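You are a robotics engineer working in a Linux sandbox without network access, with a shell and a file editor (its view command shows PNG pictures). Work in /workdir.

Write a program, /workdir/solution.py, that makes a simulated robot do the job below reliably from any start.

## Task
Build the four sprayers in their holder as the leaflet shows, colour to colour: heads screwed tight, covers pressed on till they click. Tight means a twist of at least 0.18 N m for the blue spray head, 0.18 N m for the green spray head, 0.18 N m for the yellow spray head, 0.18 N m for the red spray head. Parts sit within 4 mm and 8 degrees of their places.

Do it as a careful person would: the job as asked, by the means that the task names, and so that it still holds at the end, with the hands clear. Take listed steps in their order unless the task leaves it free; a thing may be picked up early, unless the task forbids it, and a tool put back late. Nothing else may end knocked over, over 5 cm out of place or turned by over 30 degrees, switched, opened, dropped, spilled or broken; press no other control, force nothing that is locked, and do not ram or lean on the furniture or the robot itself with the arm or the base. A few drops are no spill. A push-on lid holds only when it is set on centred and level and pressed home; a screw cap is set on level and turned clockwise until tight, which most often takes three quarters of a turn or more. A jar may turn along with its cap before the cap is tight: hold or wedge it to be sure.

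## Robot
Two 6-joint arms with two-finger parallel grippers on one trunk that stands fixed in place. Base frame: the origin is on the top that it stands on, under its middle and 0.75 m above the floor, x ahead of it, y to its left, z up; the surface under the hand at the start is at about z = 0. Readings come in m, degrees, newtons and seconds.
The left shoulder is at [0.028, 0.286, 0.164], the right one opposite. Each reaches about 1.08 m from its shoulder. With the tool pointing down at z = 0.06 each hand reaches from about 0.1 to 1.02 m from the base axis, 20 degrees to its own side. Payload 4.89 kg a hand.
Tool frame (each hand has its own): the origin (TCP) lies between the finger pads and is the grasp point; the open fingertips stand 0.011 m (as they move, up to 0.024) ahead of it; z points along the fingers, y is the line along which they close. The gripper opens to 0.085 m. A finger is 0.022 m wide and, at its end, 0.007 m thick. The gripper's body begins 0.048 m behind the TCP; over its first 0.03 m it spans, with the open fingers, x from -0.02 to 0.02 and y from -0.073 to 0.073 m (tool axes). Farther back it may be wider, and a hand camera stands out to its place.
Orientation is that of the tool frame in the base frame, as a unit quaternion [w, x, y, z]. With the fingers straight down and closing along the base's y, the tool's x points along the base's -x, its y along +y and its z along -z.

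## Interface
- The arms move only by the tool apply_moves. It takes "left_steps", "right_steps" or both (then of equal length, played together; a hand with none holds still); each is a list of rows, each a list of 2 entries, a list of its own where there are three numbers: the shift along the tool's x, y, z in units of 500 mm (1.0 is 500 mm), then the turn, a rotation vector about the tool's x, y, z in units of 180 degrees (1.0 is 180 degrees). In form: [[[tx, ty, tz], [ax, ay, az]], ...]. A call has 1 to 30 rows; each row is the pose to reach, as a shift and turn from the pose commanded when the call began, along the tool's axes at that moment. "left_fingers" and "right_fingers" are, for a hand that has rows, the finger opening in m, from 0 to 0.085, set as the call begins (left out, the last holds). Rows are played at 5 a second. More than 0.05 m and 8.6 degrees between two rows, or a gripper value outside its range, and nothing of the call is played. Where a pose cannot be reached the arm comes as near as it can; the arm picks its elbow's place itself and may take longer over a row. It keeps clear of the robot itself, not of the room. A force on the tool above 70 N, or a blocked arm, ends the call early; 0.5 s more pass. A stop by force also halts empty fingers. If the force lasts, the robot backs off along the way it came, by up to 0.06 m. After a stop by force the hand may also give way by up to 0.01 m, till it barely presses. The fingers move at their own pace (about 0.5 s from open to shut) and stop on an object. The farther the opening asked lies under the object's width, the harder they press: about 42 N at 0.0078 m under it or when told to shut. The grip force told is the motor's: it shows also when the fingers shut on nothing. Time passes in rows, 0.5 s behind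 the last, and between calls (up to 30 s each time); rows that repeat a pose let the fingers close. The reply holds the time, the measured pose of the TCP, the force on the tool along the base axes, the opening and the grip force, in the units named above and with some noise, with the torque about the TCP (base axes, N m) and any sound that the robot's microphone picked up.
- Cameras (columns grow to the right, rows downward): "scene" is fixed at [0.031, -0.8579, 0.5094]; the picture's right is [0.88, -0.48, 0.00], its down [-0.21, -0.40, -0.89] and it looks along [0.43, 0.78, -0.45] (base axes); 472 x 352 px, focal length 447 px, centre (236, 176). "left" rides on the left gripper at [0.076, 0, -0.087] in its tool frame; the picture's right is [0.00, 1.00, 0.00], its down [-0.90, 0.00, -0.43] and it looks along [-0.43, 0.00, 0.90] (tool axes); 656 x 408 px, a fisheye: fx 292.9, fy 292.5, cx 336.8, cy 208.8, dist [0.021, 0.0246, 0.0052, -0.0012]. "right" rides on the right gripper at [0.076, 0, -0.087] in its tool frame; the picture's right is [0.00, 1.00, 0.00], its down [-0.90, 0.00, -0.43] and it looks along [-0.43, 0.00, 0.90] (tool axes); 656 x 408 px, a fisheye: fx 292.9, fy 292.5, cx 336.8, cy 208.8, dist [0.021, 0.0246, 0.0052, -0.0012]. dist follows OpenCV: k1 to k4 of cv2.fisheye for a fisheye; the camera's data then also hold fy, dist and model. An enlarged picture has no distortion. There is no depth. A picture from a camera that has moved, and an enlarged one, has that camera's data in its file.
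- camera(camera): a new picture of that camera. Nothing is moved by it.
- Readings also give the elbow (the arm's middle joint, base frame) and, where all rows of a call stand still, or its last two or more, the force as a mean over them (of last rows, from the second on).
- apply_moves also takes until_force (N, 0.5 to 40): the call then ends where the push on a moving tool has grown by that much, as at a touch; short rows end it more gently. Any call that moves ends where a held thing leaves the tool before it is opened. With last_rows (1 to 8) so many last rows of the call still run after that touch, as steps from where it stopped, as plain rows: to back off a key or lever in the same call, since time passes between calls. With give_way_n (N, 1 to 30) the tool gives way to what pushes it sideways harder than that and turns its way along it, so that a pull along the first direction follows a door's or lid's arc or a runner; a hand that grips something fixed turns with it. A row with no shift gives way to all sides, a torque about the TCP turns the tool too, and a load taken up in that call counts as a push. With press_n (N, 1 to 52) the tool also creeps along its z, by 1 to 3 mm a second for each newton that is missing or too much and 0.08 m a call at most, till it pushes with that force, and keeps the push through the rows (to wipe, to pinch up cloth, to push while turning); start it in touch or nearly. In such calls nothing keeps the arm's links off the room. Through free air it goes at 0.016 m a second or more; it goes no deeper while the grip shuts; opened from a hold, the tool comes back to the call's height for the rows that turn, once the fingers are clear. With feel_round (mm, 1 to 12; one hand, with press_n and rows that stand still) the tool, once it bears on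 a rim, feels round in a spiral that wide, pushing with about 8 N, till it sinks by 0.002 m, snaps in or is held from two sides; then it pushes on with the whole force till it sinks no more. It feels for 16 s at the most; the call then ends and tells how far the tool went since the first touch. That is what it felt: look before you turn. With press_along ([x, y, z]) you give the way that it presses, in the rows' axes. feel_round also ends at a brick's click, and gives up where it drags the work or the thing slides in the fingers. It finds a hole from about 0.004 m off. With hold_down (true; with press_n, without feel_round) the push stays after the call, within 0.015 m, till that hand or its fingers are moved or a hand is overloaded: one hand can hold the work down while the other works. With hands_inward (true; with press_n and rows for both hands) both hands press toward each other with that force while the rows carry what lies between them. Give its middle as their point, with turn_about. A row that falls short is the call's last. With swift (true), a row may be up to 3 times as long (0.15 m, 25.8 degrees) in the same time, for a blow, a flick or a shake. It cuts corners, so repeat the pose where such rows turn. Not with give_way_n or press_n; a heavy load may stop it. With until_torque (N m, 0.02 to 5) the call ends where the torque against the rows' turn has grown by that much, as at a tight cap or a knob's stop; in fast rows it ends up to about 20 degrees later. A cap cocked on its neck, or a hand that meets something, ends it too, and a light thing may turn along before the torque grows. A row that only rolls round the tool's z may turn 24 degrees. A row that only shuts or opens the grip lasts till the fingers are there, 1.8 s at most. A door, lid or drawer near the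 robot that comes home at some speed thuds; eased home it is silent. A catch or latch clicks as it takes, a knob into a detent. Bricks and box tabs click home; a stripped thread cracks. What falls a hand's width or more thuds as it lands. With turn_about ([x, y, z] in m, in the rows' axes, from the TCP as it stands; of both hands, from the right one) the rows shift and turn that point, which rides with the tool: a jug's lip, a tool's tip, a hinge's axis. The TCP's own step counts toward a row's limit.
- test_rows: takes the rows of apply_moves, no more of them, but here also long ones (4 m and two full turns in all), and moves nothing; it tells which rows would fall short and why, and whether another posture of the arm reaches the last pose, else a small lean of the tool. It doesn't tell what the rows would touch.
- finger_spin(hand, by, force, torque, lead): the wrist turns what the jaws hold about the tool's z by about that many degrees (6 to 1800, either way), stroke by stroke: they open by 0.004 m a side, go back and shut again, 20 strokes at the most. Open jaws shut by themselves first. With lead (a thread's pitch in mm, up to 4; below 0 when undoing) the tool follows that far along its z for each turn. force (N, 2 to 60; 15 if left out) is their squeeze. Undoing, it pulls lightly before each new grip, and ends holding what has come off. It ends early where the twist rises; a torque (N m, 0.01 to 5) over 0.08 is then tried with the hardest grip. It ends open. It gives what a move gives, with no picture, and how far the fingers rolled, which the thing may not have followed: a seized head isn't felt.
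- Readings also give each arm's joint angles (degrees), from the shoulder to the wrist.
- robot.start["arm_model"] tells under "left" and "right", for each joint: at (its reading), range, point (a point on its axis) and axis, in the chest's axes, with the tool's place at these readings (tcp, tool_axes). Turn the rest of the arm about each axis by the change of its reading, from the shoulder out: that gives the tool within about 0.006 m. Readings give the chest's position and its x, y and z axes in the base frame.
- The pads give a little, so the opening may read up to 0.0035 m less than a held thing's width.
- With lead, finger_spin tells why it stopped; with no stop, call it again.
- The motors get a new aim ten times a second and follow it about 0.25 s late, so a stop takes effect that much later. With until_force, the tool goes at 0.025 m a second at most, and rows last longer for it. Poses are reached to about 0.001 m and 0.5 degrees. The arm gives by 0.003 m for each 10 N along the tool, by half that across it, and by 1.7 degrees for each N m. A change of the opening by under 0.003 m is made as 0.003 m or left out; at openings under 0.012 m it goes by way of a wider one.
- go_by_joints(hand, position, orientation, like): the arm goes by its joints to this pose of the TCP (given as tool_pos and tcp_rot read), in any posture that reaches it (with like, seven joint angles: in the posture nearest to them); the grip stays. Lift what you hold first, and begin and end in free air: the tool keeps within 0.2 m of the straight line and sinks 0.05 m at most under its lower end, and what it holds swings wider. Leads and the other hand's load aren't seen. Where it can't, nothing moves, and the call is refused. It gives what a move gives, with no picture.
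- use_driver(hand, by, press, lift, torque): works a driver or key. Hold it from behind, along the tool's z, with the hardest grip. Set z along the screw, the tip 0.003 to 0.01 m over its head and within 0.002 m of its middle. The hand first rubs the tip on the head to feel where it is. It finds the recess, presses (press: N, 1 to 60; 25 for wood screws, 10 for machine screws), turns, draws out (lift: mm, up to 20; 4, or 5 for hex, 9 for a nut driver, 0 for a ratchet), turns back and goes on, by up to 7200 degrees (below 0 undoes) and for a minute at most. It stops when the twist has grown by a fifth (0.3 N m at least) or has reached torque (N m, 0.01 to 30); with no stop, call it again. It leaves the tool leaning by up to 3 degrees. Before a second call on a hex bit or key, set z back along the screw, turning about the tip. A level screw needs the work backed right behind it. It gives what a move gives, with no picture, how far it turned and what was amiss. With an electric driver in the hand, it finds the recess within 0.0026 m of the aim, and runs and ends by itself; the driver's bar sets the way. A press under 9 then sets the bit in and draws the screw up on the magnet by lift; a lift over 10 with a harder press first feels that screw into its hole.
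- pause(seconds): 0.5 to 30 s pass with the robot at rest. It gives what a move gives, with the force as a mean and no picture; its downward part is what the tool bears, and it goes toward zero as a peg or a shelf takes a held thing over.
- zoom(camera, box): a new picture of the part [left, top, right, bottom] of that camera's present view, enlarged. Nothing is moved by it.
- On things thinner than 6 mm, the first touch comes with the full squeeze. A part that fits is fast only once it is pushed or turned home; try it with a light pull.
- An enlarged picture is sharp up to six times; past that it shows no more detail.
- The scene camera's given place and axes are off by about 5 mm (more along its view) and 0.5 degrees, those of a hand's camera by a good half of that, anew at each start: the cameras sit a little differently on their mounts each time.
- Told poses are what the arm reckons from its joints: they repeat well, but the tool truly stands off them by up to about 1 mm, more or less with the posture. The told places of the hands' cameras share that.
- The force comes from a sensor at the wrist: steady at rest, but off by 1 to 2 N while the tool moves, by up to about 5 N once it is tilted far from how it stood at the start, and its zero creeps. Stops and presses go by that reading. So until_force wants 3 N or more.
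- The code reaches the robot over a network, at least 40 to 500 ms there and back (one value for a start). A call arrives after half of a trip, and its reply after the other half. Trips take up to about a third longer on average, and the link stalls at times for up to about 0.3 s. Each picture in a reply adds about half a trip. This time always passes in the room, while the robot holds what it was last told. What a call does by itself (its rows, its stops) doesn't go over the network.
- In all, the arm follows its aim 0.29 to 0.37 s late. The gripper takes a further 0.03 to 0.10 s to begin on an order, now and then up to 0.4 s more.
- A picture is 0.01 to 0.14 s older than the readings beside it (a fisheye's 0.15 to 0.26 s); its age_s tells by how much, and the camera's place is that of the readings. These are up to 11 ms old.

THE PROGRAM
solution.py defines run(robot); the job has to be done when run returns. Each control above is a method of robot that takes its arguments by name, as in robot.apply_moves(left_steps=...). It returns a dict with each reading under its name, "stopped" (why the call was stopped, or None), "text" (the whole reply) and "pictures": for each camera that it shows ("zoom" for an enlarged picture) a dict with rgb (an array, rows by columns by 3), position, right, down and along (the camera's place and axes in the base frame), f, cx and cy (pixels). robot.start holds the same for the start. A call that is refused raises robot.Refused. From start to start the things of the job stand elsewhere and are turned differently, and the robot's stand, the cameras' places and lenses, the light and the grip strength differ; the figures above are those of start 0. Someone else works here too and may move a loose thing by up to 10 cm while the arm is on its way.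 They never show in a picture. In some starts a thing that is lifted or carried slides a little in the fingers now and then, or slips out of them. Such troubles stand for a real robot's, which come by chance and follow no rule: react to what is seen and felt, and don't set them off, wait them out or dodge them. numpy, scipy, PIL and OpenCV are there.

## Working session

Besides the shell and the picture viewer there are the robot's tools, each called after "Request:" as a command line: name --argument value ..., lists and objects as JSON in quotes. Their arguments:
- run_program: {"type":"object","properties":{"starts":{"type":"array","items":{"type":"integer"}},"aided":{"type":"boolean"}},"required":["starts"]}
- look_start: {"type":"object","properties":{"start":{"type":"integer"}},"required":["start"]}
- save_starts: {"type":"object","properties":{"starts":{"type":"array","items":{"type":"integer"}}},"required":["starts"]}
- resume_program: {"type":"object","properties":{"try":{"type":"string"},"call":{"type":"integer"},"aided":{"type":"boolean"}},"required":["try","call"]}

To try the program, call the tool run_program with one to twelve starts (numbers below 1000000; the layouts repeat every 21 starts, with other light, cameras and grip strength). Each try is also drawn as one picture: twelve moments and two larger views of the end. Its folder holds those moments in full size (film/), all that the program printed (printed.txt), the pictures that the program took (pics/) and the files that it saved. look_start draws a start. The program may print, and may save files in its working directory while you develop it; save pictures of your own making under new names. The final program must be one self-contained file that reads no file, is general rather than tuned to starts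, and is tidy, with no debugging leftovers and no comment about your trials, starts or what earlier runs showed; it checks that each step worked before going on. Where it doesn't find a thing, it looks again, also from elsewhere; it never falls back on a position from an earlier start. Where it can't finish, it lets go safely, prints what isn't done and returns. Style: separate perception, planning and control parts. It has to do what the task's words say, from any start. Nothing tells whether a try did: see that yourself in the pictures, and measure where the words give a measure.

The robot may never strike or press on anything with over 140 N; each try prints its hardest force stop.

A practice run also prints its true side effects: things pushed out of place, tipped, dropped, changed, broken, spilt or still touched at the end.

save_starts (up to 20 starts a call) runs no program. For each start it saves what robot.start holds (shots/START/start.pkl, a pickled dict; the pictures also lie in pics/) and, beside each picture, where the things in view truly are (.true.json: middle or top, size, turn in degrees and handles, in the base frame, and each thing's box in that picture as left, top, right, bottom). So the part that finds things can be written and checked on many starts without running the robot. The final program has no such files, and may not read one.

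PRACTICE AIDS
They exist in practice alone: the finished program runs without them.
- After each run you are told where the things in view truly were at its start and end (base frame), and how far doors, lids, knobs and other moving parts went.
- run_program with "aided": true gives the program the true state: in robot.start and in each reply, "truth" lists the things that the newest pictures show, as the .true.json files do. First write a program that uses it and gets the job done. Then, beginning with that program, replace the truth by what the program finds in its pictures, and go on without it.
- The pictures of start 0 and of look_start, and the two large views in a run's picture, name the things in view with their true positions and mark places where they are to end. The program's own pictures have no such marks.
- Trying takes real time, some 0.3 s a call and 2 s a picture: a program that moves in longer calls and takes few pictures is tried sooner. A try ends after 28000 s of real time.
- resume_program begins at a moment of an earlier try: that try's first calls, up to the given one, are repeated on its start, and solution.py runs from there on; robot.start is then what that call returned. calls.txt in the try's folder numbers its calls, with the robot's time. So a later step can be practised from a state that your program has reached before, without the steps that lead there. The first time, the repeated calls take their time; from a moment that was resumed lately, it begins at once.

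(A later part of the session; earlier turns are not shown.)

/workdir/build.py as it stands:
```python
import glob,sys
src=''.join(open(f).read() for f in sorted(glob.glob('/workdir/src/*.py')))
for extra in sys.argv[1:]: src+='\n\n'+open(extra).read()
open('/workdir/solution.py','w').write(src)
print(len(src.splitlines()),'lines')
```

```bash
cd /workdir && cat src/f_world.py
```

```text
def paint(canvas, view, shape, pose, tone, corner=(0, 0), scale=1.0):
    """Draws where a shape shows a tone (or any); the canvas begins at a corner of the view and has its own scale."""
    eye = carry(inverse(pose), view.pose[:3, 3])

    def polygon(points):
        return cv2.convexHull((((view.project(carry(pose, points)) - corner + 0.5) * scale - 0.5) * 16).astype(np.float32))

    def fill(outline, value):
        if outline is not None:
            cv2.fillConvexPoly(canvas, np.clip(outline, -1e5, 1e5).astype(np.int32), value, shift=4)

    for solid in sorted(shape.opaque, key=lambda solid: -np.linalg.norm(solid.centre - eye)):
        corners = solid.hull.corners
        fill(polygon(corners), int(tone in (None, solid.tone) or (solid.tone == OWN and tone in COLOURS)))
        if solid.sleeve and abs(eye[2] - solid.centre[2]) > solid.half[2]:
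            fill(polygon(corners[(corners[:, 2] > solid.centre[2]) == (eye[2] > solid.centre[2])]), 0)
        if solid.hole is not None:
            upper = solid.hole.corners[:, 2] > solid.centre[2]
            fill(cv2.intersectConvexConvex(polygon(solid.hole.corners[upper]), polygon(solid.hole.corners[~upper]))[1], 0)
    return canvas


def marked_point(kind):
    """The middle of the solids by which a kind is seen."""
    corners = np.concatenate([solid.hull.corners for solid in kind.shape.solids if solid.tone in kind.tones])
    return (corners.min(0) + corners.max(0)) / 2


def guesses(thing, view, pixel, level, count=3):
    """The rest poses on a level in which a thing best explains the patch at a pixel, each with its score."""
    kind, tone, mark = thing.kind, thing.tones[0], marked_point(thing.kind)
    point = view.on_level(pixel, level + 0.03)
    size = max(np.linalg.norm(solid.hull.corners - mark, axis=1).max() for solid in kind.shape.solids if solid.tone in kind.tones)
    radius = np.linalg.norm(view.project(point + size * unit(np.cross(X, point - view.pose[:3, 3]))) - pixel)
    scale, half, slack = min(1.0, 26 / radius), 50, 22
    corner = pixel - (half + slack) / scale
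    warp = np.c_[np.eye(2) * scale, (0.5 - corner) * scale - 0.5]
    seen = membership(tone, view.strength(tone)) * view.open
    seen = cv2.warpAffine(cv2.GaussianBlur(seen, (0, 0), 0.4 / scale), warp, (2 * (half + slack),) * 2)
    reach = int(min(slack, 0.8 * radius * scale))
    seen = seen[slack - reach:len(seen) - slack + reach, slack - reach:len(seen) - slack + reach]
    scored = []
    for rank, down in enumerate(kind.rests[:1] if kind is TUBE else kind.rests):
        period = (kind.period or 1) if abs(down[2]) > 0.99 else 180 if kind in (BOTTLE, COVER) else 360
        for yaw in np.arange(0, period, 12):
            pose = resting(kind.shape, down, yaw, 0.008 if kind is TUBE else level)
            height = carry(pose, mark)[2]
            placed = shift(*view.on_level(pixel, height) - carry(pose, mark)) @ pose
            inside = paint(np.zeros((2 * half,) * 2, np.uint8), view, kind.shape, placed, tone, corner + slack / scale, scale)
            if inside.sum() < 6:
                continue
            rim = cv2.dilate(inside, disc(3)) - inside
            scores = cv2.matchTemplate(seen, (inside / inside.sum() - rim / rim.sum()).astype(np.float32), cv2.TM_CCORR)
            _, score, _, place = cv2.minMaxLoc(scores)
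            moved = view.on_level(pixel + (np.array(place) - reach) / scale, height) - carry(pose, mark)
            scored.append((score - 0.02 * bool(rank), shift(*moved) @ pose))
    best = []
    for score, pose in sorted(scored, key=lambda entry: -entry[0]):
        if len(best) < count and score > 0.3 and all(misfit(kind, pose, other)[1] > 30 for _, other in best):
            best.append((score, pose))
    return best


def streaks(view):
    """The two ends of each long, thin, pale line in a view."""
    count, labels, stats, middles = cv2.connectedComponentsWithStats(((view.strength(STREAK) > 0.4) & view.open).astype(np.uint8))
    for k in range(1, count):
        if stats[k, 2:4].max() > view.focal[0] / 16:
            offsets = np.argwhere(labels == k)[:, ::-1] - middles[k]
            _, spread, axes = np.linalg.svd(offsets, full_matrices=False)
            if spread[0] > 6 * spread[1]:
                yield middles[k] + np.outer(np.percentile(offsets @ axes[0], (0, 100)), axes[0])


def fallen_tube(view, ends, views):
    """The pose of a tube whose shaft runs down from the first end of a streak, and how well the views show it."""
    length = 2 * TUBE.shape.solids[0].half[2]
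    top_heights, low_heights = np.reshape(np.meshgrid(np.arange(5, 130, 2.5), np.arange(2.5, 100, 2.5)), (2, -1, 1)) * MM
    tops, lows = view.on_level(ends[0], top_heights), view.on_level(ends[1], low_heights)
    ups = unit(tops - lows)
    shafts = tops[:, None] - ups[:, None] * np.linspace(0.05, 0.95, 16)[:, None] * length
    scores = np.where(np.abs(shafts[:, [0, -1], 2] - [11.4 * MM, 2.9 * MM]).max(1) < 1.3 * MM, 0.2, 0)   # flat is likeliest
    middle = view.on_level(ends.mean(0), 0.02)
    showing = [each for each in views if each.shows(each.project(middle))]
    for each in sorted(showing, key=lambda each: np.linalg.norm(each.pose[:3, 3] - middle))[:5]:
        pixels = each.project(shafts)
        scores += ((each.sample(STREAK, pixels) - 0.2) * each.shows(pixels)).mean(1)
    scores[(np.linalg.norm(tops - lows, axis=1) > 1.1 * length) | (shafts[:, -1, 2] < 0)] = -np.inf
    best = scores.argmax()
    across = unit(np.cross(ups[best], Z))
    pose = shift(*tops[best] - length * ups[best])
    pose[:3, :3] = np.c_[np.cross(across, ups[best]), across, ups[best]]
    return pose, scores[best]


def overturned(kind, pose):
    return pose @ shift(z=2 * kind.shape.centre[2]) @ turn(X, 180)


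def nearest_twin(kind, pose, reference):
    """The pose, out of those in which a kind looks the same, that is nearest to a reference."""
    if kind in (RING, COVER) and pose[:3, 2] @ reference[:3, 2] < 0:
        pose = overturned(kind, pose)
    offset = heading(inverse(pose) @ reference)
    return pose @ turn(Z, offset - (wrapped(offset, kind.period) if kind.period else 0))


def misfit(kind, pose, reference):
    """Distance and angle between two poses of a kind."""
    mark = shift(*marked_point(kind))
    return separation(nearest_twin(kind, pose, reference) @ mark, reference @ mark)


def share(result):
    return result.agreed.sum() / max(result.expected.sum(), 1)


def support(result):
    """How well the pictures bear a fit out: about one for each view that agrees fully."""
    shares = result.agreed / (result.expected + 12)
    return float(np.maximum(2 * shares - 1, -0.35)[result.expected > 25].sum())


def shown_area(thing, pose, view, others):
    """How many pixels of a view show a thing's tone when it is at a pose."""
    eye, mark = view.pose[:3, 3], carry(pose, marked_point(thing.kind))
    if not view.faces(mark):
        return 0
    canvas = np.zeros(view.open[::2, ::2].shape, np.uint8)
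    pixels = 2 * np.argwhere(paint(canvas, view, thing.kind.shape, pose, thing.tones[0], scale=0.5) & view.open[::2, ::2])
    if not len(pixels):
        return 0
    points = eye + view.rays(pixels[::len(pixels) // 30 + 1, ::-1]) * (np.linalg.norm(mark - eye) - 0.01)
    hidden = np.zeros(len(points), bool)
    for other in in_line(thing, pose, view, others):
        hidden |= other.kind.shape.blocks(carry(inverse(other.pose), eye), carry(inverse(other.pose), points))
    framed = view.shows(view.project(carry(pose, thing.kind.shape.corners)), 0).mean() if thing.kind is HEAD else 1
    return 4 * len(pixels) * ((1 - hidden.mean()) * framed) ** 2


def best_views(thing, pose, views, others, count=5):
    """The views that show most of a thing at a pose."""
    areas = np.array([shown_area(thing, pose, view, others) for view in views])
    return [views[k] for k in np.argsort(-areas)[:count] if areas[k] > 40]


def level_under(point, things):
    """The height of the plate or block that a point is over, or of the table."""
    for thing in things:
        if thing.kind in (HOLDER, RACK, STAND):
            plate = thing.kind.shape.solids[0]
            if np.all(np.abs(carry(inverse(thing.pose), point) - plate.centre)[:2] < plate.half[:2]):
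                return 2 * plate.half[2]
    return 0.0


def nozzle_first(pose, views):
    """A head's colour looks nearly the same from both ends; this is the pose that has the white nozzle and trigger right."""
    plate, trigger, nozzle = (HEAD.shape.solids[k] for k in (2, 4, 6))
    poses = pose, pose @ shift(2 * plate.centre[0] * abs(pose[2, 2])) @ turn(Z, 180)
    points = np.concatenate([(solid.centre + solid.hull.corners) / 2 for solid in (trigger, nozzle)])
    whiteness = np.zeros(2)
    for view in views:
        pixels = view.project(np.array([carry(each, points) for each in poses]))
        whiteness += (view.sample(WHITE, pixels) * view.shows(pixels).all(0)).mean(1)
    return poses[whiteness.argmax()]


def hollow_right(pose, views):
    """A cover's outline is the same either way up; this is the pose that has its dark hollow on the right face."""
    poses, hollowness = (pose, overturned(COVER, pose)), np.zeros(2)
    outward = np.repeat([X, -X, Y, -Y], [5, 5, 9, 9], axis=0)
    along = np.cross(Z, outward) * np.concatenate([np.linspace(-0.75, 0.75, count) for count in (5, 5, 9, 9)])[:, None]
    crossings = ((outward + along) * [*HOLLOW, 0])[:, None] + outward[:, None] * np.arange(-3, 4)[:, None] * MM
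    for view, k in itertools.product(views, (0, 1)):
        facing, pixels = -unit(carry(inverse(poses[k]), view.pose[:3, 3]))[2], view.project(carry(poses[k], crossings))
        darkness = view.sample(BLACK, pixels)[view.shows(pixels).all(1)]
        if facing > 0.3 and len(darkness) >= 10:
            hollowness[k] += facing * min(np.median(darkness[:, :3].max(1) - darkness[:, 4:].min(1)) - 0.2, 0.2)
    return poses[hollowness.argmax()]


def settle(thing, pose, views, others, reaches=(7, 3.5, 1.5)):
    """Fits a thing that lies about: flat on the table or on a plate, unless leaning fits clearly better."""
    kind = thing.kind
    pivot = shift(*carry(pose, marked_point(kind)))
    pose = fit(thing, pose, views, others, pivot, leeway((10, 10, 2), (0.01, 0.01, 15)), reaches[:-1]).pose
    if kind is HEAD:
        pose = fit(thing, nozzle_first(pose, views), views, others, pivot, leeway((10, 10, 2), (0.01, 0.01, 15)), (5,)).pose
    level = level_under(carry(pose, kind.shape.centre), others) if kind.pinches else 0.0
    lowered = shift(z=level - carry(pose, kind.shape.corners)[:, 2].min()) @ pose
    flat = fit(thing, lowered, views, others, pivot, leeway((10, 10, 0.01), (0.01, 0.01, 15)), reaches[-2:])
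    if 0.25 < share(flat) < 0.92 and kind.pinches and len(views) > 1:
        leaning = fit(thing, pose, views, others, pivot, leeway((10, 10, 6), (10, 10, 15)), (6, *reaches[-2:]))
        leans = np.linalg.norm(leaning.pose[2, :3] - flat.pose[2, :3]) > np.radians(2.5)
        if leans and share(leaning) > share(flat) + 0.08 and carry(leaning.pose, kind.shape.corners)[:, 2].min() > -3 * MM:
            return leaning
    return flat


def closeness(thing, pose, view):
    """How exactly a thing's outline at a pose lies on the borders in a view, from 0 to 1."""
    outlines = outlines_of(thing, pose, [view], (), 1.5 * MM)
    return np.concatenate([[0], *(o.found * tukey(o.errors(pose), 0.7 * MM + 1 / o.scale) for o in outlines)]).mean()


def fit_in_hand(part, tool, view):
    """The pose of a held part: where it was taken if the picture bears that out, else where it has slid to."""
    pivot = tool @ shift(z=0.018)
    kept = fit(part, part.pose, [view], (), pivot, leeway((1.5, 0.7, 0.3), (0.01, 0.3, 0.5)), (4, 2, 1.2, 0.8))
    if part.kind is TUBE or kept.expected.sum() < 20:
        return kept.pose
    slid = fit(part, part.pose, [view], (), pivot, leeway((2, 0.7, 4), (2.5, 5, 0.5)), (9, 6, 3, 1.5, 0.8))
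    best = slid if closeness(part, slid.pose, view) > closeness(part, kept.pose, view) + 0.1 else kept
    return best.pose if share(best) > 0.35 else None


class World:
    """What is known of the things on the table."""

    def __init__(self, fixtures=()):
        self.fixtures = fixtures
        self.holder, self.rack, self.stand, self.leaflet = map(Thing, (HOLDER, RACK, STAND, LEAFLET))
        self.parts = [Thing(kind, "" if kind is TUBE else colour) for kind in STEPS for colour in COLOURS]
        self.wall = 0.53    # no part of an arm may go farther to the left
        self.shunned = []   # arms with tool poses at which they have had trouble

    @property
    def known(self):
        return [thing for thing in (self.holder, self.rack, self.stand, self.leaflet, *self.parts) if thing.pose is not None]

    @property
    def loose(self):
        return [part for part in self.parts if part.pose is not None and not part.fitted]

    @property
    def missing(self):
        return [thing for thing in (self.stand, self.rack, *self.parts) if thing.pose is None]

    def fitted(self, kind, colour):
        """The part of a kind that is on the sprayer of a colour, or None."""
        return next((part for part in self.parts if part.kind is kind and part.colour == colour and part.fitted), None)

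    def seat(self, kind, colour):
        """The pose in which a part of a kind ends on the sprayer of a colour."""
        if kind is COVER:
            return self.fitted(HEAD, colour).pose @ shift(4.05 * MM, 0, COVER.seat - HEAD.seat)
        return self.holder.pose @ shift((COLOURS.index(colour) - 1.5) * POCKET_PITCH, 0, kind.seat)

    def take_stock(self, views):
        """Finds everything round the holder afresh."""
        for thing in self.stand, self.rack, *self.parts:
            thing.pose = thing.last_pose = None
        self.find_leaflet(views)
        self.detect(views, self.missing)
        self.expect_tubes()

    def expect_tubes(self):
        """Notes the rack's empty posts as the places in which to look for the tubes that have not been seen."""
        posts = [] if self.rack.pose is None else [self.rack.pose @ shift(*post.centre[:2], 8 * MM) for post in RACK.shape.solids[1:]]
        for tube, post in zip((part for part in self.missing if part.kind is TUBE), (post for post in posts if self._vacant(TUBE, post))):
            tube.last_pose = post

    def find_on_post(self, part, views):
        """Looks whether a missing tube stands in the rack where it is expected. One view is enough for that."""
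        if part.kind is TUBE and part.pose is None and part.last_pose[2, 2] > 0.999 and part.last_pose[2, 3] < 0.012:
            part.pose = part.last_pose
            if not any(self.refit(part, [view]) for view in views):
                part.forget()

    def find_on_seat(self, part, views):
        """Looks whether a part that went missing over its seat is in it or is caught on it."""
        kind = part.kind
        for colour in COLOURS if kind is TUBE else [part.colour]:
            if self.fitted(kind, colour) or (kind is COVER and not self.fitted(HEAD, colour)):
                continue
            seat = self.seat(kind, colour)
            if np.linalg.norm((seat - part.last_pose)[:2, 3]) > 0.03:
                continue
            finds = []
            for height in kind.bears, kind.entry:
                pose = shift(*seat[:3, 3] + height * Z) @ turn(Z, heading(part.last_pose))
                pivot, showing = shift(*carry(pose, marked_point(kind))), best_views(part, pose, views, self.known)
                finds.append(fit(part, pose, showing, self.known, pivot, leeway((3, 3, 2), (3, 3, 5)), (6, 3, 1.5)))
            best = max(finds, key=support)
            if support(best) > 0.5 and share(best) > 0.6:
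                home = not kind.bears and misfit(kind, best.pose, seat)[0] < 4 * MM
                part.pose, part.fitted, part.colour = nearest_twin(kind, seat, best.pose) if home else best.pose, home, colour

    def unexplained(self, view, tone):
        """Patches of a tone over the table that no known thing accounts for."""
        covered = np.zeros(view.open.shape, np.uint8)
        for thing in self.known:
            drawn = None if thing.kind is LEAFLET or tone == GREY or (thing.kind, tone) == (HOLDER, BLACK) else tone
            if drawn in (None, *thing.tones) and view.faces(thing.centre):
                covered |= paint(np.zeros_like(covered), view, thing.kind.shape, thing.pose, drawn)
        mask = cv2.morphologyEx(view.mask(tone).astype(np.uint8), cv2.MORPH_CLOSE, disc(1)) > cv2.dilate(covered, disc(3))
        found = []
        for pixel, area in patches(mask, core=view.strength(tone) > np.interp(0.85, (0, 1), TONE_RAMPS[tone])):
            point = view.on_level(pixel, 0.14 if tone == BLACK else 0.02)
            sight = point - view.pose[:3, 3]
            size = area * (sight @ view.pose[:3, 2]) ** 3 / np.linalg.norm(sight) / view.focal.prod()
            least, most = {GREY: (4000, 40000), BLACK: (120, 900)}.get(tone, (120, 5000))
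            if -0.12 < point[0] < 0.76 and -0.72 < point[1] < self.wall + 0.03 and least < size / MM ** 2 < most:
                found.append((pixel, point, size))
        return found

    def detect(self, views, wanted):
        """Looks for the wanted things among the unexplained patches, the first ones first, and notes where they are."""
        for tone in (GREY, *COLOURS, BLACK) * 2:
            tried, finds = [], []
            while missing := {thing.kind: thing for thing in wanted[::-1] if thing.pose is None and thing.tones[0] == tone}:
                seeds = [(size / np.linalg.norm(point - view.pose[:3, 3]) ** 2, view, pixel) for view in views
                         for pixel, point, size in self.unexplained(view, tone)
                         if not any(view is old and np.linalg.norm(pixel - place) < 8 for old, place in tried)]
                sure = False
                for _, view, pixel in sorted(seeds, key=lambda seed: -seed[0])[:40 - len(tried)]:
                    tried.append((view, pixel))
                    find = self._explain(missing.values(), view, pixel, views)
                    finds += [find] if find else []
                    if sure := bool(find) and support(find[1]) > 1.2 and share(find[1]) > 0.87:
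                        break
                finds = [(kind, result) for kind, result in finds if kind in missing and self._vacant(kind, result.pose)]
                if not finds:
                    break
                kind, result = finds[-1] if sure else max(finds, key=lambda find: support(find[1]))
                missing[kind].pose = hollow_right(result.pose, views) if kind is COVER else result.pose
        for tube in wanted:
            if tube.kind is TUBE and tube.pose is None:
                tube.pose = self._find_fallen(tube, views)

    def _find_fallen(self, tube, views):
        """The pose of a tube that lies or leans somewhere, from its shaft and its gasket, or None."""
        finds = [fallen_tube(view, way, views) for view in views for ends in streaks(view) for way in (ends, ends[::-1])]
        for pose, score in sorted(finds, key=lambda find: -find[1])[:12]:
            if score > 0.75 and self._vacant(TUBE, pose):
                result = fit(tube, pose, best_views(tube, pose, views, self.known), self.known, pose @ shift(*marked_point(TUBE)),
                             leeway((0.3, 1, 8), (0.3, 0.3, 0.01)), (8, 4, 2))
                if share(result) > 0.4 and result.agreed.sum() > 25:
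                    return result.pose
        return None

    def _explain(self, things, seed_view, pixel, views):
        """The kind and fit that best explain a patch, or None."""
        levels = {0.0, level_under(seed_view.on_level(pixel, 0.05), [self.holder])}
        ranked = sorted(((score, thing, pose) for thing in things for level in levels if thing.kind.pinches or not level
                         for score, pose in guesses(thing, seed_view, pixel, level)), key=lambda entry: -entry[0])
        finds = []
        for score, thing, pose in ranked[:5]:
            if score > ranked[0][0] - 0.2:
                result = settle(thing, pose, best_views(thing, pose, views, self.known), self.known)
                if support(result) > 0.6 and share(result) > 0.6 and (result.agreed > 15).sum() >= 2:
                    finds.append((thing.kind, result))
                    if share(result) > 0.93:
                        break
        return max(finds, key=lambda find: share(find[1]), default=None)

    def _vacant(self, kind, pose):
        """Whether there is room for a kind at a pose: it is neither sunk into the holder nor where a part is."""
        mark = carry(pose, marked_point(kind))
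        return mark[2] > level_under(mark, [self.holder]) and all(
            np.linalg.norm(carry(part.pose, marked_point(part.kind)) - mark) > 0.018 for part in self.parts if part.pose is not None)

    def refit(self, thing, views, spread=None, reaches=(5, 2.5, 1.2)):
        """Fits a known thing anew. True: it is there; False: it is not; None: the views do not tell."""
        if spread is None:
            leaning = 3 * (angle_between(thing.pose[:3, 2], Z) > 0.5)
            spread = leeway((4, 4, 0.01), 0.01 + np.array([leaning, leaning, 5]) * (thing.kind is not TUBE))
        pivot = shift(*carry(thing.pose, marked_point(thing.kind)))
        result = fit(thing, thing.pose, views, self.known, pivot, spread, reaches)
        if result.expected.sum() < 40:
            return None
        if share(result) < 0.5:
            return False
        thing.pose = hollow_right(result.pose, views) if thing.kind is COVER and not thing.fitted else result.pose
        return True

    def review(self, views, near, radius):
        """Checks the loose parts near a point, and forgets where those are that have gone."""
        for part in sorted(self.loose, key=lambda part: np.linalg.norm(part.centre - near)):
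            if np.linalg.norm((part.centre - near)[:2]) < radius:
                showing = best_views(part, part.pose, views, self.known, 3)
                if showing and self.refit(part, showing) is False:
                    part.forget()

    def find_leaflet(self, views):
        """Finds the leaflet behind the holder by its print."""
        def on_sheet(lines):
            points = np.concatenate([np.linspace((0, -a, z), (0, -b, z), (b - a) // 16) for a, b, z in lines])
            return carry(LEAFLET_LEAN, points * MM)

        ink, paper = on_sheet(LEAFLET_INK), on_sheet(LEAFLET_PAPER)
        best = shift(*self.holder.pose[:3, 3] + 0.18 * X)
        for step, count in ((0.008, 15), (0.002, 3)):
            steps = np.arange(-count, count + 1) * step
            poses = np.array([best @ shift(x, y) @ turn(Z, yaw) for yaw in np.arange(-5, 6) * step * 250
                              for x in steps[np.abs(steps) < 0.06] for y in steps])
            totals, counts = np.zeros((2, 2, len(poses)))
            for view in views:
                if view.shows(view.project(carry(best, paper))).mean() > 0.4:
                    for k, points in enumerate((ink, paper)):
                        pixels = view.project(points @ np.swapaxes(poses[:, :3, :3], 1, 2) + poses[:, None, :3, 3])
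                        shown = view.shows(pixels)
                        totals[k] += (view.sample(PRINT, pixels) * shown).sum(1)
                        counts[k] += shown.sum(1)
            contrast = np.subtract(*totals / (counts + 10))
            best = poses[contrast.argmax()]
        self.leaflet.pose = best if contrast.max() > 0.2 else None

    def find_wall(self, views):
        """Finds the left edge of the table, along which the wall runs."""
        across = self.holder.pose[1, 3] + np.arange(0.42, 0.9, 0.003)
        grid = np.stack(np.meshgrid(np.linspace(0.15, 0.6, 24), across, 0), -1)[:, :, 0]
        grey, counts = np.zeros((2, len(across)))
        for view in views:
            pixels = view.project(grid)
            shown = view.shows(pixels)
            grey += (membership(GREY, view.sample(GREY, pixels)) * shown).sum(1)
            counts += shown.sum(1)
        beyond = (grey > 0.5 * counts) | (counts < 10)
        self.wall = max(self.wall, across[np.argmax(beyond) if beyond.any() else -1] + 0.012)
```

```bash
cd /workdir && cat rv.py rw.py | head -80; ls runs/052_start87/pics | head -50 | tr '\n' ' '; cat runs/052_start87/pics/$(ls runs/052_start87/pics | grep json | head -1) | head -c 600; ls -la --time-style=full-iso runs/052_start87 runs/052_start89 | head -30
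```

```text
from dev import *
KINDS={k.name:k for k in (HOLDER,RACK,STAND,LEAFLET,*STEPS)}
class Run:
    def __init__(s,name):
        s.dir='/workdir/runs/'+name;s.d=pickle.load(open(s.dir+'/debug.pkl','rb'));s.meta={v[0]:v for v in s.d['views']}
        s.lens={};s.files=dict(zip(s.meta,sorted(glob.glob(s.dir+'/pics/*_zoom.png'),key=lambda p:int(os.path.basename(p).split('_')[0]))))
        for side,(c,t) in zip(('right','left','scene'),s.d['states'][0]['lens']):
            s.lens[side]=Lens();s.lens[side].correction,s.lens[side].table=c,t
    def view(s,n):
        _,side,told,focal,middle,spheres,_,tool=s.meta[n]
        rgb=cv2.imread(s.files[n])[:,:,::-1]
        v=View(dict(rgb=rgb,f=focal[0],fy=focal[1],cx=middle[0],cy=middle[1],position=told[:3,3],right=told[:3,0],down=told[:3,1],along=told[:3,2]),s.lens[side],spheres.astype(float));v.tool=tool;v.n=n
        return v
    def state(s,n): return [x for x in s.d['states'] if x['n']<=n][-1]
    def world(s,n):
        w=World();st=s.state(n);w.wall=st['wall']
        for t,x in zip((w.holder,w.rack,w.stand,w.leaflet,*w.parts),st['things']): t.pose,t.colour,t.fitted,t.last_seen=x[:4]
        return w
from pl import *
from dbg import why
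def at(name,n=10**6):
    R=Run(name);st=R.state(n);S=start(0);L=[Linkage(s,S) for s in('right','left')]
    w=World([Box(shift(*l.column[0,:2],0.02),np.array([0.078,0.078,0.02]),0.078) for l in L]+boxes_round([(*st['scene'],0.12)]));w.wall=st['wall']
    for t,x in zip((w.holder,w.rack,w.stand,w.leaflet,*w.parts),st['things']): t.pose,t.colour,t.fitted,t.last_pose=x
    return R,w,L
def calls(name,pat):
    import re;out=[];n=0
    for l in open(f'/workdir/runs/{name}/log.txt'):
        m=re.match(r'\s+#(\d+)',l)
        if m: n=int(m[1])
        elif re.search(pat,l): out.append((n,l.strip()))
    return out
def solve(w,L,p,c):
    row=[];t=time.process_time()
    for n in range(6):
        plan=plan_next(w,L,[(p,c,seats_of(w,p.kind,c))])
        if not plan: row.append('NONE');break
        row.append(say(*plan)+' '+str(plan[0].part.kind.name[-4:]));do(w,*plan)
        if plan[1]: break
    return ' | '.join(row)+' (%.0fs)'%(time.process_time()-t)
000_left.json 000_left.png 000_right.json 000_right.png 000_scene.json 000_scene.png 005_zoom.json 005_zoom.png 006_zoom.json 006_zoom.png 008_zoom.json 008_zoom.png 009_zoom.json 009_zoom.png 012_zoom.json 012_zoom.png 013_zoom.json 013_zoom.png 016_zoom.json 016_zoom.png 017_zoom.json 017_zoom.png 019_zoom.json 019_zoom.png 024_zoom.json 024_zoom.png 028_zoom.json 028_zoom.png 029_zoom.json 029_zoom.png 032_zoom.json 032_zoom.png 033_zoom.json 033_zoom.png 035_zoom.json 035_zoom.png 036_zoom.json 036_zoom.png 039_zoom.json 039_zoom.png 040_zoom.json 040_zoom.png 043_zoom.json 043_zoom.png 048_zoom.json 048_zoom.png {"position": [0.4778, 0.0825, 0.456], "right": [0.0025, 1.0, -0.0002], "down": [0.9036, -0.0022, 0.4284], "along": [0.4284, -0.0012, -0.9036], "f": 292.9, "cx": 336.8, "cy": 208.8, "fy": 292.5, "dist": [0.021, 0.0246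, 0.0052, -0.0012], "model": "fisheye", "age_s": 0.213}runs/052_start87:
total 1668
drwxr-xr-x   4 agent agent    4096 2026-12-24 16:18:52.303876609 +0000 .
drwxr-xr-x 121 agent agent    4096 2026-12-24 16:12:46.987893015 +0000 ..
-rw-r--r--   1 agent agent     682 1970-01-01 00:00:00.000000000 +0000 calls.txt
drwxr-xr-x   2 agent agent    4096 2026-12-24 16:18:51.799876632 +0000 film
-rw-r--r--   1 agent agent 1537546 1970-01-01 00:00:00.000000000 +0000 film.png
-rw-r--r--   1 agent agent    1916 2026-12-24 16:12:53.331892730 +0000 log.txt
drwxr-xr-x   2 agent agent    4096 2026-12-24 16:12:53.262803692 +0000 pics
-rw-r--r--   1 agent agent       0 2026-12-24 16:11:23.426374720 +0000 printed.txt
-rw-r--r--   1 agent agent  139695 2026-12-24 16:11:23.088876893 +0000 solution.py

runs/052_start89:
total 2524
drwxr-xr-x   4 agent agent    4096 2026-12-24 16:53:33.131783161 +0000 .
drwxr-xr-x 121 agent agent    4096 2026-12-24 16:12:46.987893015 +0000 ..
-rw-r--r--   1 agent agent   15767 1970-01-01 00:00:00.000000000 +0000 calls.txt
-rw-r--r--   1 agent agent  719062 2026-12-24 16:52:11.115786845 +0000 debug.pkl
drwxr-xr-x   2 agent agent    4096 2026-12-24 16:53:33.039783166 +0000 film
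-rw-r--r--   1 agent agent 1583465 1970-01-01 00:00:00.000000000 +0000 film.png
-rw-r--r--   1 agent agent   82553 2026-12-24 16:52:11.103786845 +0000 log.txt
drwxr-xr-x   2 agent agent   12288 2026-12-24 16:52:09.543786915 +0000 pics
-rw-r--r--   1 agent agent     416 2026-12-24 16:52:11.115786845 +0000 printed.txt
-rw-r--r--   1 agent agent  139695 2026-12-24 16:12:00.138278692 +0000 solution.py
```

```bash
cd /workdir && cat src/d_vision.py src/e_fit.py
```

```text
# ======================================================================
# Perception
# ======================================================================

TABLE_TINT = np.array([0.10, 0.02, -0.12])
TONE_RAMPS = {"red": (0.20, 0.40), "green": (0.04, 0.20), "blue": (0.12, 0.30), "yellow": (0.30, 0.60),
              BLACK: (0.45, 0.9), GREY: (0.25, 0.55)}


def log_colour(rgb):
    return np.log(np.asarray(rgb, np.float32) + 12)


def disc(radius):
    return cv2.getStructuringElement(cv2.MORPH_ELLIPSE, (2 * int(radius) + 1,) * 2)


class Lens:
    """What is learnt about one hand camera: its true place on the mount and how it shows the table."""

    def __init__(self):
        self.correction = np.eye(4)
        self.table = None


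class View:
    """One picture with its camera."""

    def __init__(self, picture, lens, robot_spheres):
        self.lens = lens
        self.rgb = np.asarray(picture["rgb"], np.uint8)
        self.focal = np.array([picture["f"], picture.get("fy", picture["f"])])
        self.middle = np.array([picture["cx"], picture["cy"]])
        self.distortion = picture["dist"] if picture.get("model") == "fisheye" else None
        self.told = shift(*picture["position"])
        self.told[:3, :3] = Rotation.from_matrix(np.array([picture[k] for k in ("right", "down", "along")]).T).as_matrix()
        self.maps = {}
        self.open = self._uncovered(robot_spheres)

    def _uncovered(self, spheres):
        """The pixels that no part of the robot covers."""
        sight = spheres[:, :3] - self.pose[:3, 3]
        ahead = sight @ self.pose[:3, 2] > spheres[:, 3] + 0.01
        spheres, sight = spheres[ahead], unit(sight[ahead])
        one = unit(np.cross(sight, self.pose[:3, 0]))
        angles = np.linspace(0, 2 * np.pi, 12, endpoint=False)[:, None, None]
        rims = spheres[:, :3] + (1.2 * spheres[:, 3:] + 1.2 * MM) * (np.cos(angles) * one + np.sin(angles) * np.cross(sight, one))
        mask = np.ones(self.rgb.shape[:2], np.uint8)
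        for rim in np.swapaxes(self.project(rims), 0, 1):
            cv2.fillConvexPoly(mask, np.clip(rim, -5000, 5000).astype(np.int32), 0)
        return mask.astype(bool)

    @property
    def pose(self):
        return self.told @ self.lens.correction

    def project(self, points):
        """Pixels at which points of the base frame show."""
        local = carry(inverse(self.pose), points)
        across, depth = local[..., :2], local[..., 2:]
        if self.distortion is None:
            return self.middle + self.focal * across / np.maximum(depth, 1e-4)
        radius = np.maximum(np.linalg.norm(across, axis=-1, keepdims=True), 1e-9)
        theta = np.arctan2(radius, depth)
        bent = theta * np.polyval([*self.distortion[::-1], 1], theta ** 2)
        return self.middle + self.focal * across * bent / radius

    def rays(self, pixels):
        """Directions in the base frame along which pixels look."""
        across = (np.asarray(pixels, float) - self.middle) / self.focal
        depth = np.ones_like(across[..., :1])
        if self.distortion is not None:
            bent = theta = np.maximum(np.linalg.norm(across, axis=-1, keepdims=True), 1e-9)
            for _ in range(6):
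                theta = bent / np.polyval([*self.distortion[::-1], 1], theta ** 2)
            across, depth = across * np.sin(theta) / bent, np.cos(theta)
        return unit(np.concatenate([across, depth], -1)) @ self.pose[:3, :3].T

    def on_level(self, pixels, height):
        """Points at the given height that pixels show."""
        rays, origin = self.rays(pixels), self.pose[:3, 3]
        return origin + rays * (height - origin[2]) / np.minimum(rays[..., 2:], -1e-3)

    def faces(self, point):
        return (point - self.pose[:3, 3]) @ self.pose[:3, 2] > 0.05

    def shows(self, pixels, margin=3):
        size = np.array(self.rgb.shape[1::-1])
        column, row = np.moveaxis(np.clip(pixels, 0, size - 1).astype(int), -1, 0)
        return np.all((pixels >= margin) & (pixels < size - 1 - margin), axis=-1) & self.open[row, column]

    def strength(self, tone):
        """How strongly each pixel has a tone, judged against the table's colour."""
        if tone not in self.maps:
            relative = log_colour(cv2.GaussianBlur(self.rgb, (0, 0), 0.6)) - self.lens.table
            r, g, b = np.moveaxis(relative + TABLE_TINT, -1, 0)
            if tone == "red":
                value = r - g - 0.4 * np.maximum(g - b, 0)
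            elif tone == "green":
                value = g - np.maximum(r, b)
            elif tone == "blue":
                value = b - np.maximum(r, g)
            elif tone == "yellow":
                value = np.minimum(r, g) - b - 1.5 * np.maximum(np.abs(r - g - 0.15) - 0.17, 0)
            elif tone == BLACK:
                value = -relative.max(-1)
            elif tone == WHITE:
                value = np.clip(np.min([1.3 + (b - r) / 0.16, 2.5 - (b - r) / 0.15, 2 - np.abs(2 * g - r - b) / 0.2, 1.8 + 2 * g], 0), 0, 1)
            elif tone == STREAK:
                paler, brighter = (cv2.morphologyEx(cv2.GaussianBlur(each, (0, 0), 1), cv2.MORPH_TOPHAT, disc(self.focal[0] / 55))
                                   for each in (b - r, g))
                value = np.minimum(np.maximum(paler / 0.12, brighter / 0.7), 1) * self.strength(WHITE)
            elif tone == PRINT:
                value = cv2.GaussianBlur(cv2.morphologyEx(g, cv2.MORPH_BLACKHAT, np.ones((31, 31))), (0, 0), 2.5)
            else:
                value = np.minimum(b - r + 0.22, 0.3) * 2 - relative[..., 1] * 0.3
            self.maps[tone] = value.astype(np.float32)
        return self.maps[tone]

    def sample(self, tone, pixels):
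        pixels = pixels.astype(np.float32)
        return cv2.remap(self.strength(tone), pixels[..., 0], pixels[..., 1], cv2.INTER_LINEAR,
                         borderMode=cv2.BORDER_REPLICATE)

    def mask(self, tone):
        return (membership(tone, self.strength(tone)) > 0.5) & self.open


def patches(mask, least=12, core=None):
    """The middle and the area of each connected patch of a mask that has some pixels in the core."""
    count, labels, stats, middles = cv2.connectedComponentsWithStats(mask.astype(np.uint8))
    areas = stats[:, cv2.CC_STAT_AREA]
    cores = areas if core is None else np.bincount(labels[core], minlength=count)
    return [(middles[k], areas[k]) for k in range(1, count) if areas[k] >= least and cores[k] >= 0.2 * areas[k]]


def membership(tone, strength, lenience=0.0):
    """How surely a strength means a tone, from 0 to 1. With lenience a paler one counts for something too."""
    low, high = TONE_RAMPS[tone]
    low -= lenience * (high - low)
    return np.clip((strength - low) / (high - low), 0, 1)


class Outline:
    """The borders of a tone that a shape at a pose should show in a view.

    A glossy face that is seen at a flat angle mirrors the table instead of showing its colour, so its
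    border may lie anywhere across it: that is the border's slack.
    """

    def __init__(self, view, shape, pose, tone, others=(), most=220):
        self.view, self.tone = view, tone
        eye = carry(inverse(pose), view.pose[:3, 3])
        sight = unit(shape.points - eye)
        one, other = (-np.einsum("ij,ij->i", normal, sight) for normal in (shape.one, shape.other))
        index = np.flatnonzero((one > 0) != (other > 0))
        index = index[view.shows(view.project(carry(pose, shape.points[index])), 5)]
        if len(index) > most:
            run = np.cumsum(shape.lengths[index])
            index = index[np.unique(np.searchsorted(run, np.linspace(0, run[-1], most + 2)[1:-1]))]
        points, own = shape.points[index], shape.owners[index]
        distance = np.linalg.norm(points - eye, axis=1)
        side = unit(np.cross(shape.tangents[index], sight[index]))
        wanted = np.isin(shape.tones, (tone, OWN) if tone in COLOURS else (tone,))
        (depth_a, solid_a), (depth_b, solid_b) = (shape.cast(eye, unit(points + k * MM * side - eye)) for k in (-0.5, 0.5))
        keep = (wanted[solid_a] != wanted[solid_b]) & ((solid_a == own) | (solid_b == own))
        keep &= np.minimum(depth_a, depth_b) > distance - 6 * MM
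        side *= np.where(wanted[solid_a], 1, -1)[:, None]
        inside = points - side * (2.5 * distance / view.focal[0])[:, None]
        keep[keep] = wanted[shape.cast(eye, unit(inside[keep] - eye))[1]]
        for thing in others:
            relative = inverse(thing.pose) @ pose
            for offset in (-MM, MM):
                keep[keep] = ~thing.kind.shape.blocks(carry(relative, eye), carry(relative, (points + offset * side)[keep]))
        index = index[keep]
        self.points, self.tangents, self.outward = points[keep], shape.tangents[index], side[keep]
        shown = np.maximum(one, other)[index]
        width = np.linalg.norm(np.where((one > 0)[:, None], shape.one, shape.other)[index], axis=1)
        self.slack = shown * (shape.glossy[own[keep]] & (shown > MM) & (shown < 0.6 * width))

    def match(self, pose, reach):
        """Looks across each border, up to reach, for the step in the picture. Sets found, target and normal."""
        view = self.view
        pixels = view.project(carry(pose, self.points))
        along = unit(view.project(carry(pose, self.points + 0.1 * MM * self.tangents)) - pixels)
        outward = view.project(carry(pose, self.points + 0.1 * MM * self.outward)) - pixels
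        self.normal = along[:, ::-1] * [1, -1]
        rate = np.einsum("ij,ij->i", self.normal, outward) / (0.1 * MM)
        self.normal *= np.where(rate < 0, -1, 1)[:, None]
        self.scale = np.maximum(np.abs(rate), 1.0)
        self.found, self.target = np.zeros(len(pixels), bool), pixels
        if not len(pixels):
            return self
        span = int(np.clip((reach + self.slack.max() / 2) * np.median(self.scale), 3, 90))
        pixels = pixels - self.normal * (self.slack * self.scale / 2)[:, None]
        offsets = np.arange(-span - 4, span + 5)
        line = pixels[:, None] + offsets[:, None] * self.normal[:, None]
        profile = sum(view.sample(self.tone, line + k * along[:, None]) for k in (-1, 0, 1)) / 3
        member = membership(self.tone, profile, lenience=0.6 * (self.tone in COLOURS))
        count = 2 * span + 1
        step = sum(member[:, 4 - k:4 - k + count] - member[:, 4 + k:4 + k + count] for k in (1, 2, 3)) / 3
        best = (step * (1 - 0.5 * np.abs(offsets[4:-4]) / span)).argmax(1)
        rows = np.arange(len(best))
        window = profile[rows[:, None], best[:, None] + np.arange(9)]
        inner, outer = window[:, :3].max(1, keepdims=True), window[:, 7:].mean(1, keepdims=True)
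        inner = np.minimum(inner, outer + 0.9)
        share = np.clip((window - outer) / np.maximum(inner - outer, 1e-3), 0, 1)
        share[:, :2] = 1
        place = offsets[best] + np.clip(2 * share - 0.5, 0, 1).sum(1) - 0.5
        self.target = pixels + place[:, None] * self.normal
        self.found = (step[rows, best] > 0.3) & view.shows(self.target)
        return self

    def errors(self, pose):
        """How far each matched step lies outside its border (or inside its slack), in m."""
        pixels = self.view.project(carry(pose, self.points))
        errors = np.einsum("ij,ij->i", self.normal, self.target - pixels) / self.scale
        return errors - np.clip(errors, -self.slack, 0)

    def slopes(self, pose):
        """How the borders move outward with a step of the pose (see nudged)."""
        pixels = self.view.project(carry(pose, self.points))
        moved = self.view.project(carry(pose, self.points + 1e-5 * np.eye(3)[:, None])) - pixels
        linear = np.einsum("kij,ij->ik", moved, self.normal) / (1e-5 * self.scale[:, None])
        return np.c_[linear, np.cross(self.points, linear)]


def tukey(errors, width):
    return np.clip(1 - (errors / width) ** 2, 0, 1) ** 2


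def in_line(thing, pose, view, others):
    """The other things that may stand between a view's camera and a thing at a pose."""
    shape, eye = thing.kind.shape, view.pose[:3, 3]
    sight = unit(carry(pose, shape.centre) - eye)
    return [other for other in others if other is not thing and other.pose is not None
            and np.linalg.norm(np.cross(other.centre - eye, sight)) < other.kind.shape.radius + shape.radius]


def outlines_of(thing, pose, views, others, reach):
    """The thing's outlines at a pose, matched to the pictures."""
    outlines = [Outline(view, thing.kind.shape, pose, tone, in_line(thing, pose, view, others)).match(pose, reach)
                for view in views for tone in thing.tones]
    return [outline for outline in outlines if len(outline.points)]


def evidence(outline, pose, reach):
    """Slopes and errors of an outline's matches, scaled by how far they can be trusted."""
    errors = outline.errors(pose)
    noise = 0.15 * MM + 0.5 / outline.scale
    weights = (outline.found & (errors != 0)) * tukey(errors, reach + 2 * noise) * min(1, 40 / len(errors))
    trust = np.sqrt(weights) / noise
    return outline.slopes(pose) * trust[:, None], errors * trust


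def agreement(outline, pose):
    """How many points of an outline the picture bears out."""
    return int((outline.found & (np.abs(outline.errors(pose)) < 0.7 * MM + 1 / outline.scale)).sum())


def leeway(shifts, turns):
    """How far a fit may be expected to move a pose: shifts in mm and turns in degrees."""
    return np.r_[np.multiply(shifts, MM), np.radians(turns)]


ON_SEAT = leeway((2, 2, 0.01), (0.01, 0.01, 3))   # of a part that is fitted

Fit = namedtuple("Fit", "pose agreed expected")


def fit(thing, pose, views, others, pivot, spread, reaches):
    """Fits a thing's outline to the pictures by moving it, within the spread, in the axes of the pivot."""
    first, moved, outlines = pose, np.zeros(6), []
    for reach in np.multiply(reaches, MM):
        outlines = outlines_of(thing, pose, views, others, reach)
        for narrowing in (1.5, 0.8, 0.5) if outlines else ():
            slopes, errors = map(np.concatenate, zip(*(evidence(o, pose, narrowing * reach) for o in outlines)))
            slopes = slopes @ adjoint(inverse(pose) @ nudged(pivot, moved))
            moved += np.linalg.solve(slopes.T @ slopes + np.diag(spread ** -2), slopes.T @ errors - moved / spread ** 2)
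            pose = nudged(pivot, moved) @ inverse(pivot) @ first
    agreed, expected = np.zeros((2, len(views)), int)
    for outline in outlines:
        agreed[views.index(outline.view)] += agreement(outline, pose)
        expected[views.index(outline.view)] += len(outline.points)
    return Fit(pose, agreed, expected)


def table_colour(views):
    """The usual colour of the middle of the table in some views of one camera."""
    grid = np.stack(np.meshgrid(np.linspace(0.1, 0.42, 30), np.linspace(-0.4, 0.4, 60), 0), -1).reshape(-1, 3)
    samples = []
    for view in views:
        pixels = view.project(grid)
        column, row = pixels[view.shows(pixels)].astype(int).T
        samples.append(log_colour(view.rgb[row, column]))
    samples = np.concatenate(samples)
    return np.median(samples[samples[:, 1] > np.percentile(samples[:, 1], 40)], axis=0)


def spot_holder(views):
    """A rough pose of the holder from patches that lie as its colour strips do, or None."""
    guesses = []
    for view in views:
        marks = [(k, view.on_level(middle, 0.039)) for k, colour in enumerate(COLOURS)
                 for middle, _ in patches(view.mask(colour), 100)]
        for (i, a), (j, b) in itertools.combinations(marks, 2):
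            if i < j and abs(np.linalg.norm(b - a) - (j - i) * POCKET_PITCH) < 6 * MM:
                pose = shift(*a) @ turn(Z, np.degrees(np.arctan2(*(b - a)[1::-1])))
                guesses.append(pose @ shift(*-STRIPS.shape.solids[i].centre))
    ends = np.array([carry(pose, [0.2 * X, -0.2 * X]) for pose in guesses])
    votes = [(np.linalg.norm(ends - pair, axis=2).max(1) < 0.015).sum() for pair in ends]
    return guesses[np.argmax(votes)] if max(votes, default=0) >= 5 else None


def calibrate(lens, views, pose):
    """Finds how a camera truly sits on its hand, together with the holder's pose, from the colour strips.

    In each view the arm may also stand a little off its told pose. Returns the holder's pose and how
    much of the strips' outlines the pictures bear out.
    """
    spread = np.r_[leeway((4, 4, 4), (0.6, 0.6, 0.6)), leeway((50, 50, 0.01), (0.001, 0.001, 10)),
                   np.tile(leeway((0.6, 0.6, 0.6), (0.08, 0.08, 0.08)), len(views))]
    moved, lens.correction, told = np.zeros(len(spread)), np.eye(4), [view.told for view in views]
    for reach in np.array([9, 6, 3, 1.5, 1.5]) * MM:
        outlines = outlines_of(Thing(STRIPS), pose, views, (), reach)
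        for narrowing in (1.5, 0.8, 0.5) if outlines else ():
            rows, errors = [], []
            for outline in outlines:
                slopes, error = evidence(outline, pose, narrowing * reach)
                camera = -slopes @ adjoint(inverse(pose) @ outline.view.pose)
                rows.append(np.c_[camera, slopes, np.kron([view is outline.view for view in views], camera)])
                errors.append(error)
            rows, errors = np.concatenate(rows), np.concatenate(errors)
            step = np.linalg.solve(rows.T @ rows + np.diag(spread ** -2), rows.T @ errors - moved / spread ** 2)
            moved += step
            lens.correction, pose = nudged(lens.correction, step[:6]), nudged(pose, step[6:12])
            for view, place, offset in zip(views, told, moved[12:].reshape(-1, 6)):
                view.told = nudged(place, offset)
    return pose, sum(agreement(outline, pose) for outline in outlines) / max(sum(len(outline.points) for outline in outlines), 1)
```

```bash
cd /workdir && free -m; nproc; cat /sys/fs/cgroup/memory.max 2>/dev/null; cat /sys/fs/cgroup/memory.events 2>/dev/null; cat /sys/fs/cgroup/memory.peak 2>/dev/null; for r in runs/052_*; do echo $r $(grep -m1 "== advance" $r/log.txt); done; cat exp/drop.py; cat > exp/cut.py <<'E'
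MAXCALLS=44
import faulthandler,resource
faulthandler.dump_traceback_later(120,repeat=True,file=open('stack.txt','w'))
_r0=run
def run(robot):
    try: _r0(robot)
    finally: print('maxrss MB',resource.getrusage(resource.RUSAGE_SELF).ru_maxrss//1024)
E
python build.py exp/debug.py exp/cut.py
```

```text
               total        used        free      shared  buff/cache   available
Mem:            3984         363        3365          13         495        3620
Swap:              0           0           0
2
runs/052_start100 == advance bottle ['red', 'yellow', 'green', 'blue'] after call 38 cpu 48
runs/052_start166 == advance bottle ['red', 'yellow', 'green', 'blue'] after call 43 cpu 79
runs/052_start82 == advance bottle ['red', 'yellow', 'green', 'blue'] after call 43 cpu 145
runs/052_start87
runs/052_start89 == advance bottle ['red', 'yellow', 'green', 'blue'] after call 38 cpu 46
runs/052_start90 == advance bottle ['red', 'yellow', 'green', 'blue'] after call 39 cpu 42
runs/052_start91 == advance bottle ['red', 'yellow', 'green', 'blue'] after call 38 cpu 62
runs/052_start92 == advance bottle ['red', 'yellow', 'green', 'blue'] after call 37 cpu 36
runs/052_start93 == advance bottle ['red', 'yellow', 'green', 'blue'] after call 38 cpu 57
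runs/052_start96 == advance bottle ['red', 'yellow', 'green', 'blue'] after call 38 cpu 54
runs/052_start97 == advance bottle ['red', 'yellow', 'green', 'blue'] after call 37 cpu 60
runs/052_start99 == advance bottle ['red', 'yellow', 'green', 'blue'] after call 37 cpu 82
# ---- drops parts on purpose (development only)
MAXCALLS=1400;MAXCPU=900
_D={'rows':None,'done':set(),'rng':None,'watch':None}
PDROP={BOTTLE:0.2,RING:0.35,TUBE:0.35,HEAD:0.4,COVER:0.4}
_pk0=Builder.pick
def _pk1(self,arm,T):
    _pk0(self,arm,T)
    if _D['rng'] is None: _D['rng']=np.random.default_rng(int(arm.link.readings['time_s']*1000))
    if id(T.part) not in _D['done']:
        _D['done'].add(id(T.part))
        if _D['rng'].random()<PDROP[T.part.kind]: _D['rows']=_D['rng'].random()
Builder.pick=_pk1
_mv0=Arm.move
def _mv1(self,poses,fingers=None):
    if self.load is None or _D['rows'] is None: return _mv0(self,poses,fingers)
    k=max(1,int(_D['rows']*(len(poses)-2)));_D['rows']=None;part=self.load
    _mv0(self,poses[:k]);self.load=None;z=part.corners[:,2].min();w=self.opening
    self.play(poses[k:k+3] or [self.aim],min(w+0.008,0.085));self.play([self.aim]*2,0.0)
    _log('-- DROP',part,'from',_f(part.centre,d=0),'height %.0f'%(z*1000),self.link.sounds[-30:],'w %.0f'%(self.opening*1000))
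    part.forget();raise Mishap(f"the {part} was dropped")
Arm.move=_mv1
2644 lines
```

Request:
run_program --starts '[87]' --aided true

```text
start 87: the program ran to its end; ended at 115 s after 45 calls; force stops 0; side effects: none; picture: runs/053_start87/film.png
truly, at the start (base frame, m): blue label bottle middle [0.381, -0.113, 0.073], turned -48.0 degrees; blue neck ring middle [0.416, -0.21, 0.006], turned -113.0 degrees; dip tube middle [0.217, -0.33, 0.083], turned -90.0 degrees; green label bottle middle [0.37, 0.434, 0.073], turned -71.0 degrees; green neck ring middle [0.51, -0.395, 0.006], turned 166.0 degrees; dip tube middle [0.286, -0.33, 0.083], turned -90.0 degrees; yellow label bottle middle [0.335, -0.273, 0.073], turned -11.0 degrees; yellow neck ring middle [0.224, -0.049, 0.006], turned 18.0 degrees; dip tube middle [0.353, -0.33, 0.083], turned -90.0 degrees; red label bottle middle [0.4, 0.084, 0.073], turned -81.0 degrees; red neck ring middle [0.43, -0.39, 0.006], turned 68.0 degrees; dip tube middle [0.422, -0.331, 0.083], turned -90.0 degrees; blue spray head middle [0.247, 0.287, 0.037], turned -73.0 degrees; blue pump cover middle [0.402, 0.184, 0.008], turned 131.0 degrees; green spray head middle [0.112, 0.283, 0.029], turned -178.0 degrees; green pump cover middle [-0.001, 0.1, 0.008], turned -151.0 degrees
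truly, at the end (base frame, m): blue label bottle middle [0.381, -0.113, 0.073], turned -48.0 degrees; blue neck ring middle [0.416, -0.21, 0.006], turned -113.0 degrees; dip tube middle [0.217, -0.33, 0.083], turned -90.0 degrees; green label bottle middle [0.37, 0.434, 0.073], turned -71.0 degrees; green neck ring middle [0.51, -0.395, 0.006], turned 166.0 degrees; dip tube middle [0.286, -0.33, 0.083], turned -90.0 degrees; yellow label bottle middle [0.335, -0.273, 0.073], turned -11.0 degrees; yellow neck ring middle [0.224, -0.049, 0.006], turned 18.0 degrees; dip tube middle [0.353, -0.33, 0.083], turned -90.0 degrees; red label bottle middle [0.4, 0.084, 0.073], turned -81.0 degrees; red neck ring middle [0.43, -0.39, 0.006], turned 68.0 degrees; dip tube middle [0.422, -0.331, 0.083], turned -90.0 degrees; blue spray head middle [0.247, 0.287, 0.037], turned -73.0 degrees; blue pump cover middle [0.402, 0.184, 0.008], turned 131.0 degrees; green spray head middle [0.112, 0.283, 0.029], turned -178.0 degrees; green pump cover middle [-0.001, 0.1, 0.008], turned -151.0 degrees
CUT
calls 45 cpu 37
maxrss MB 518
```

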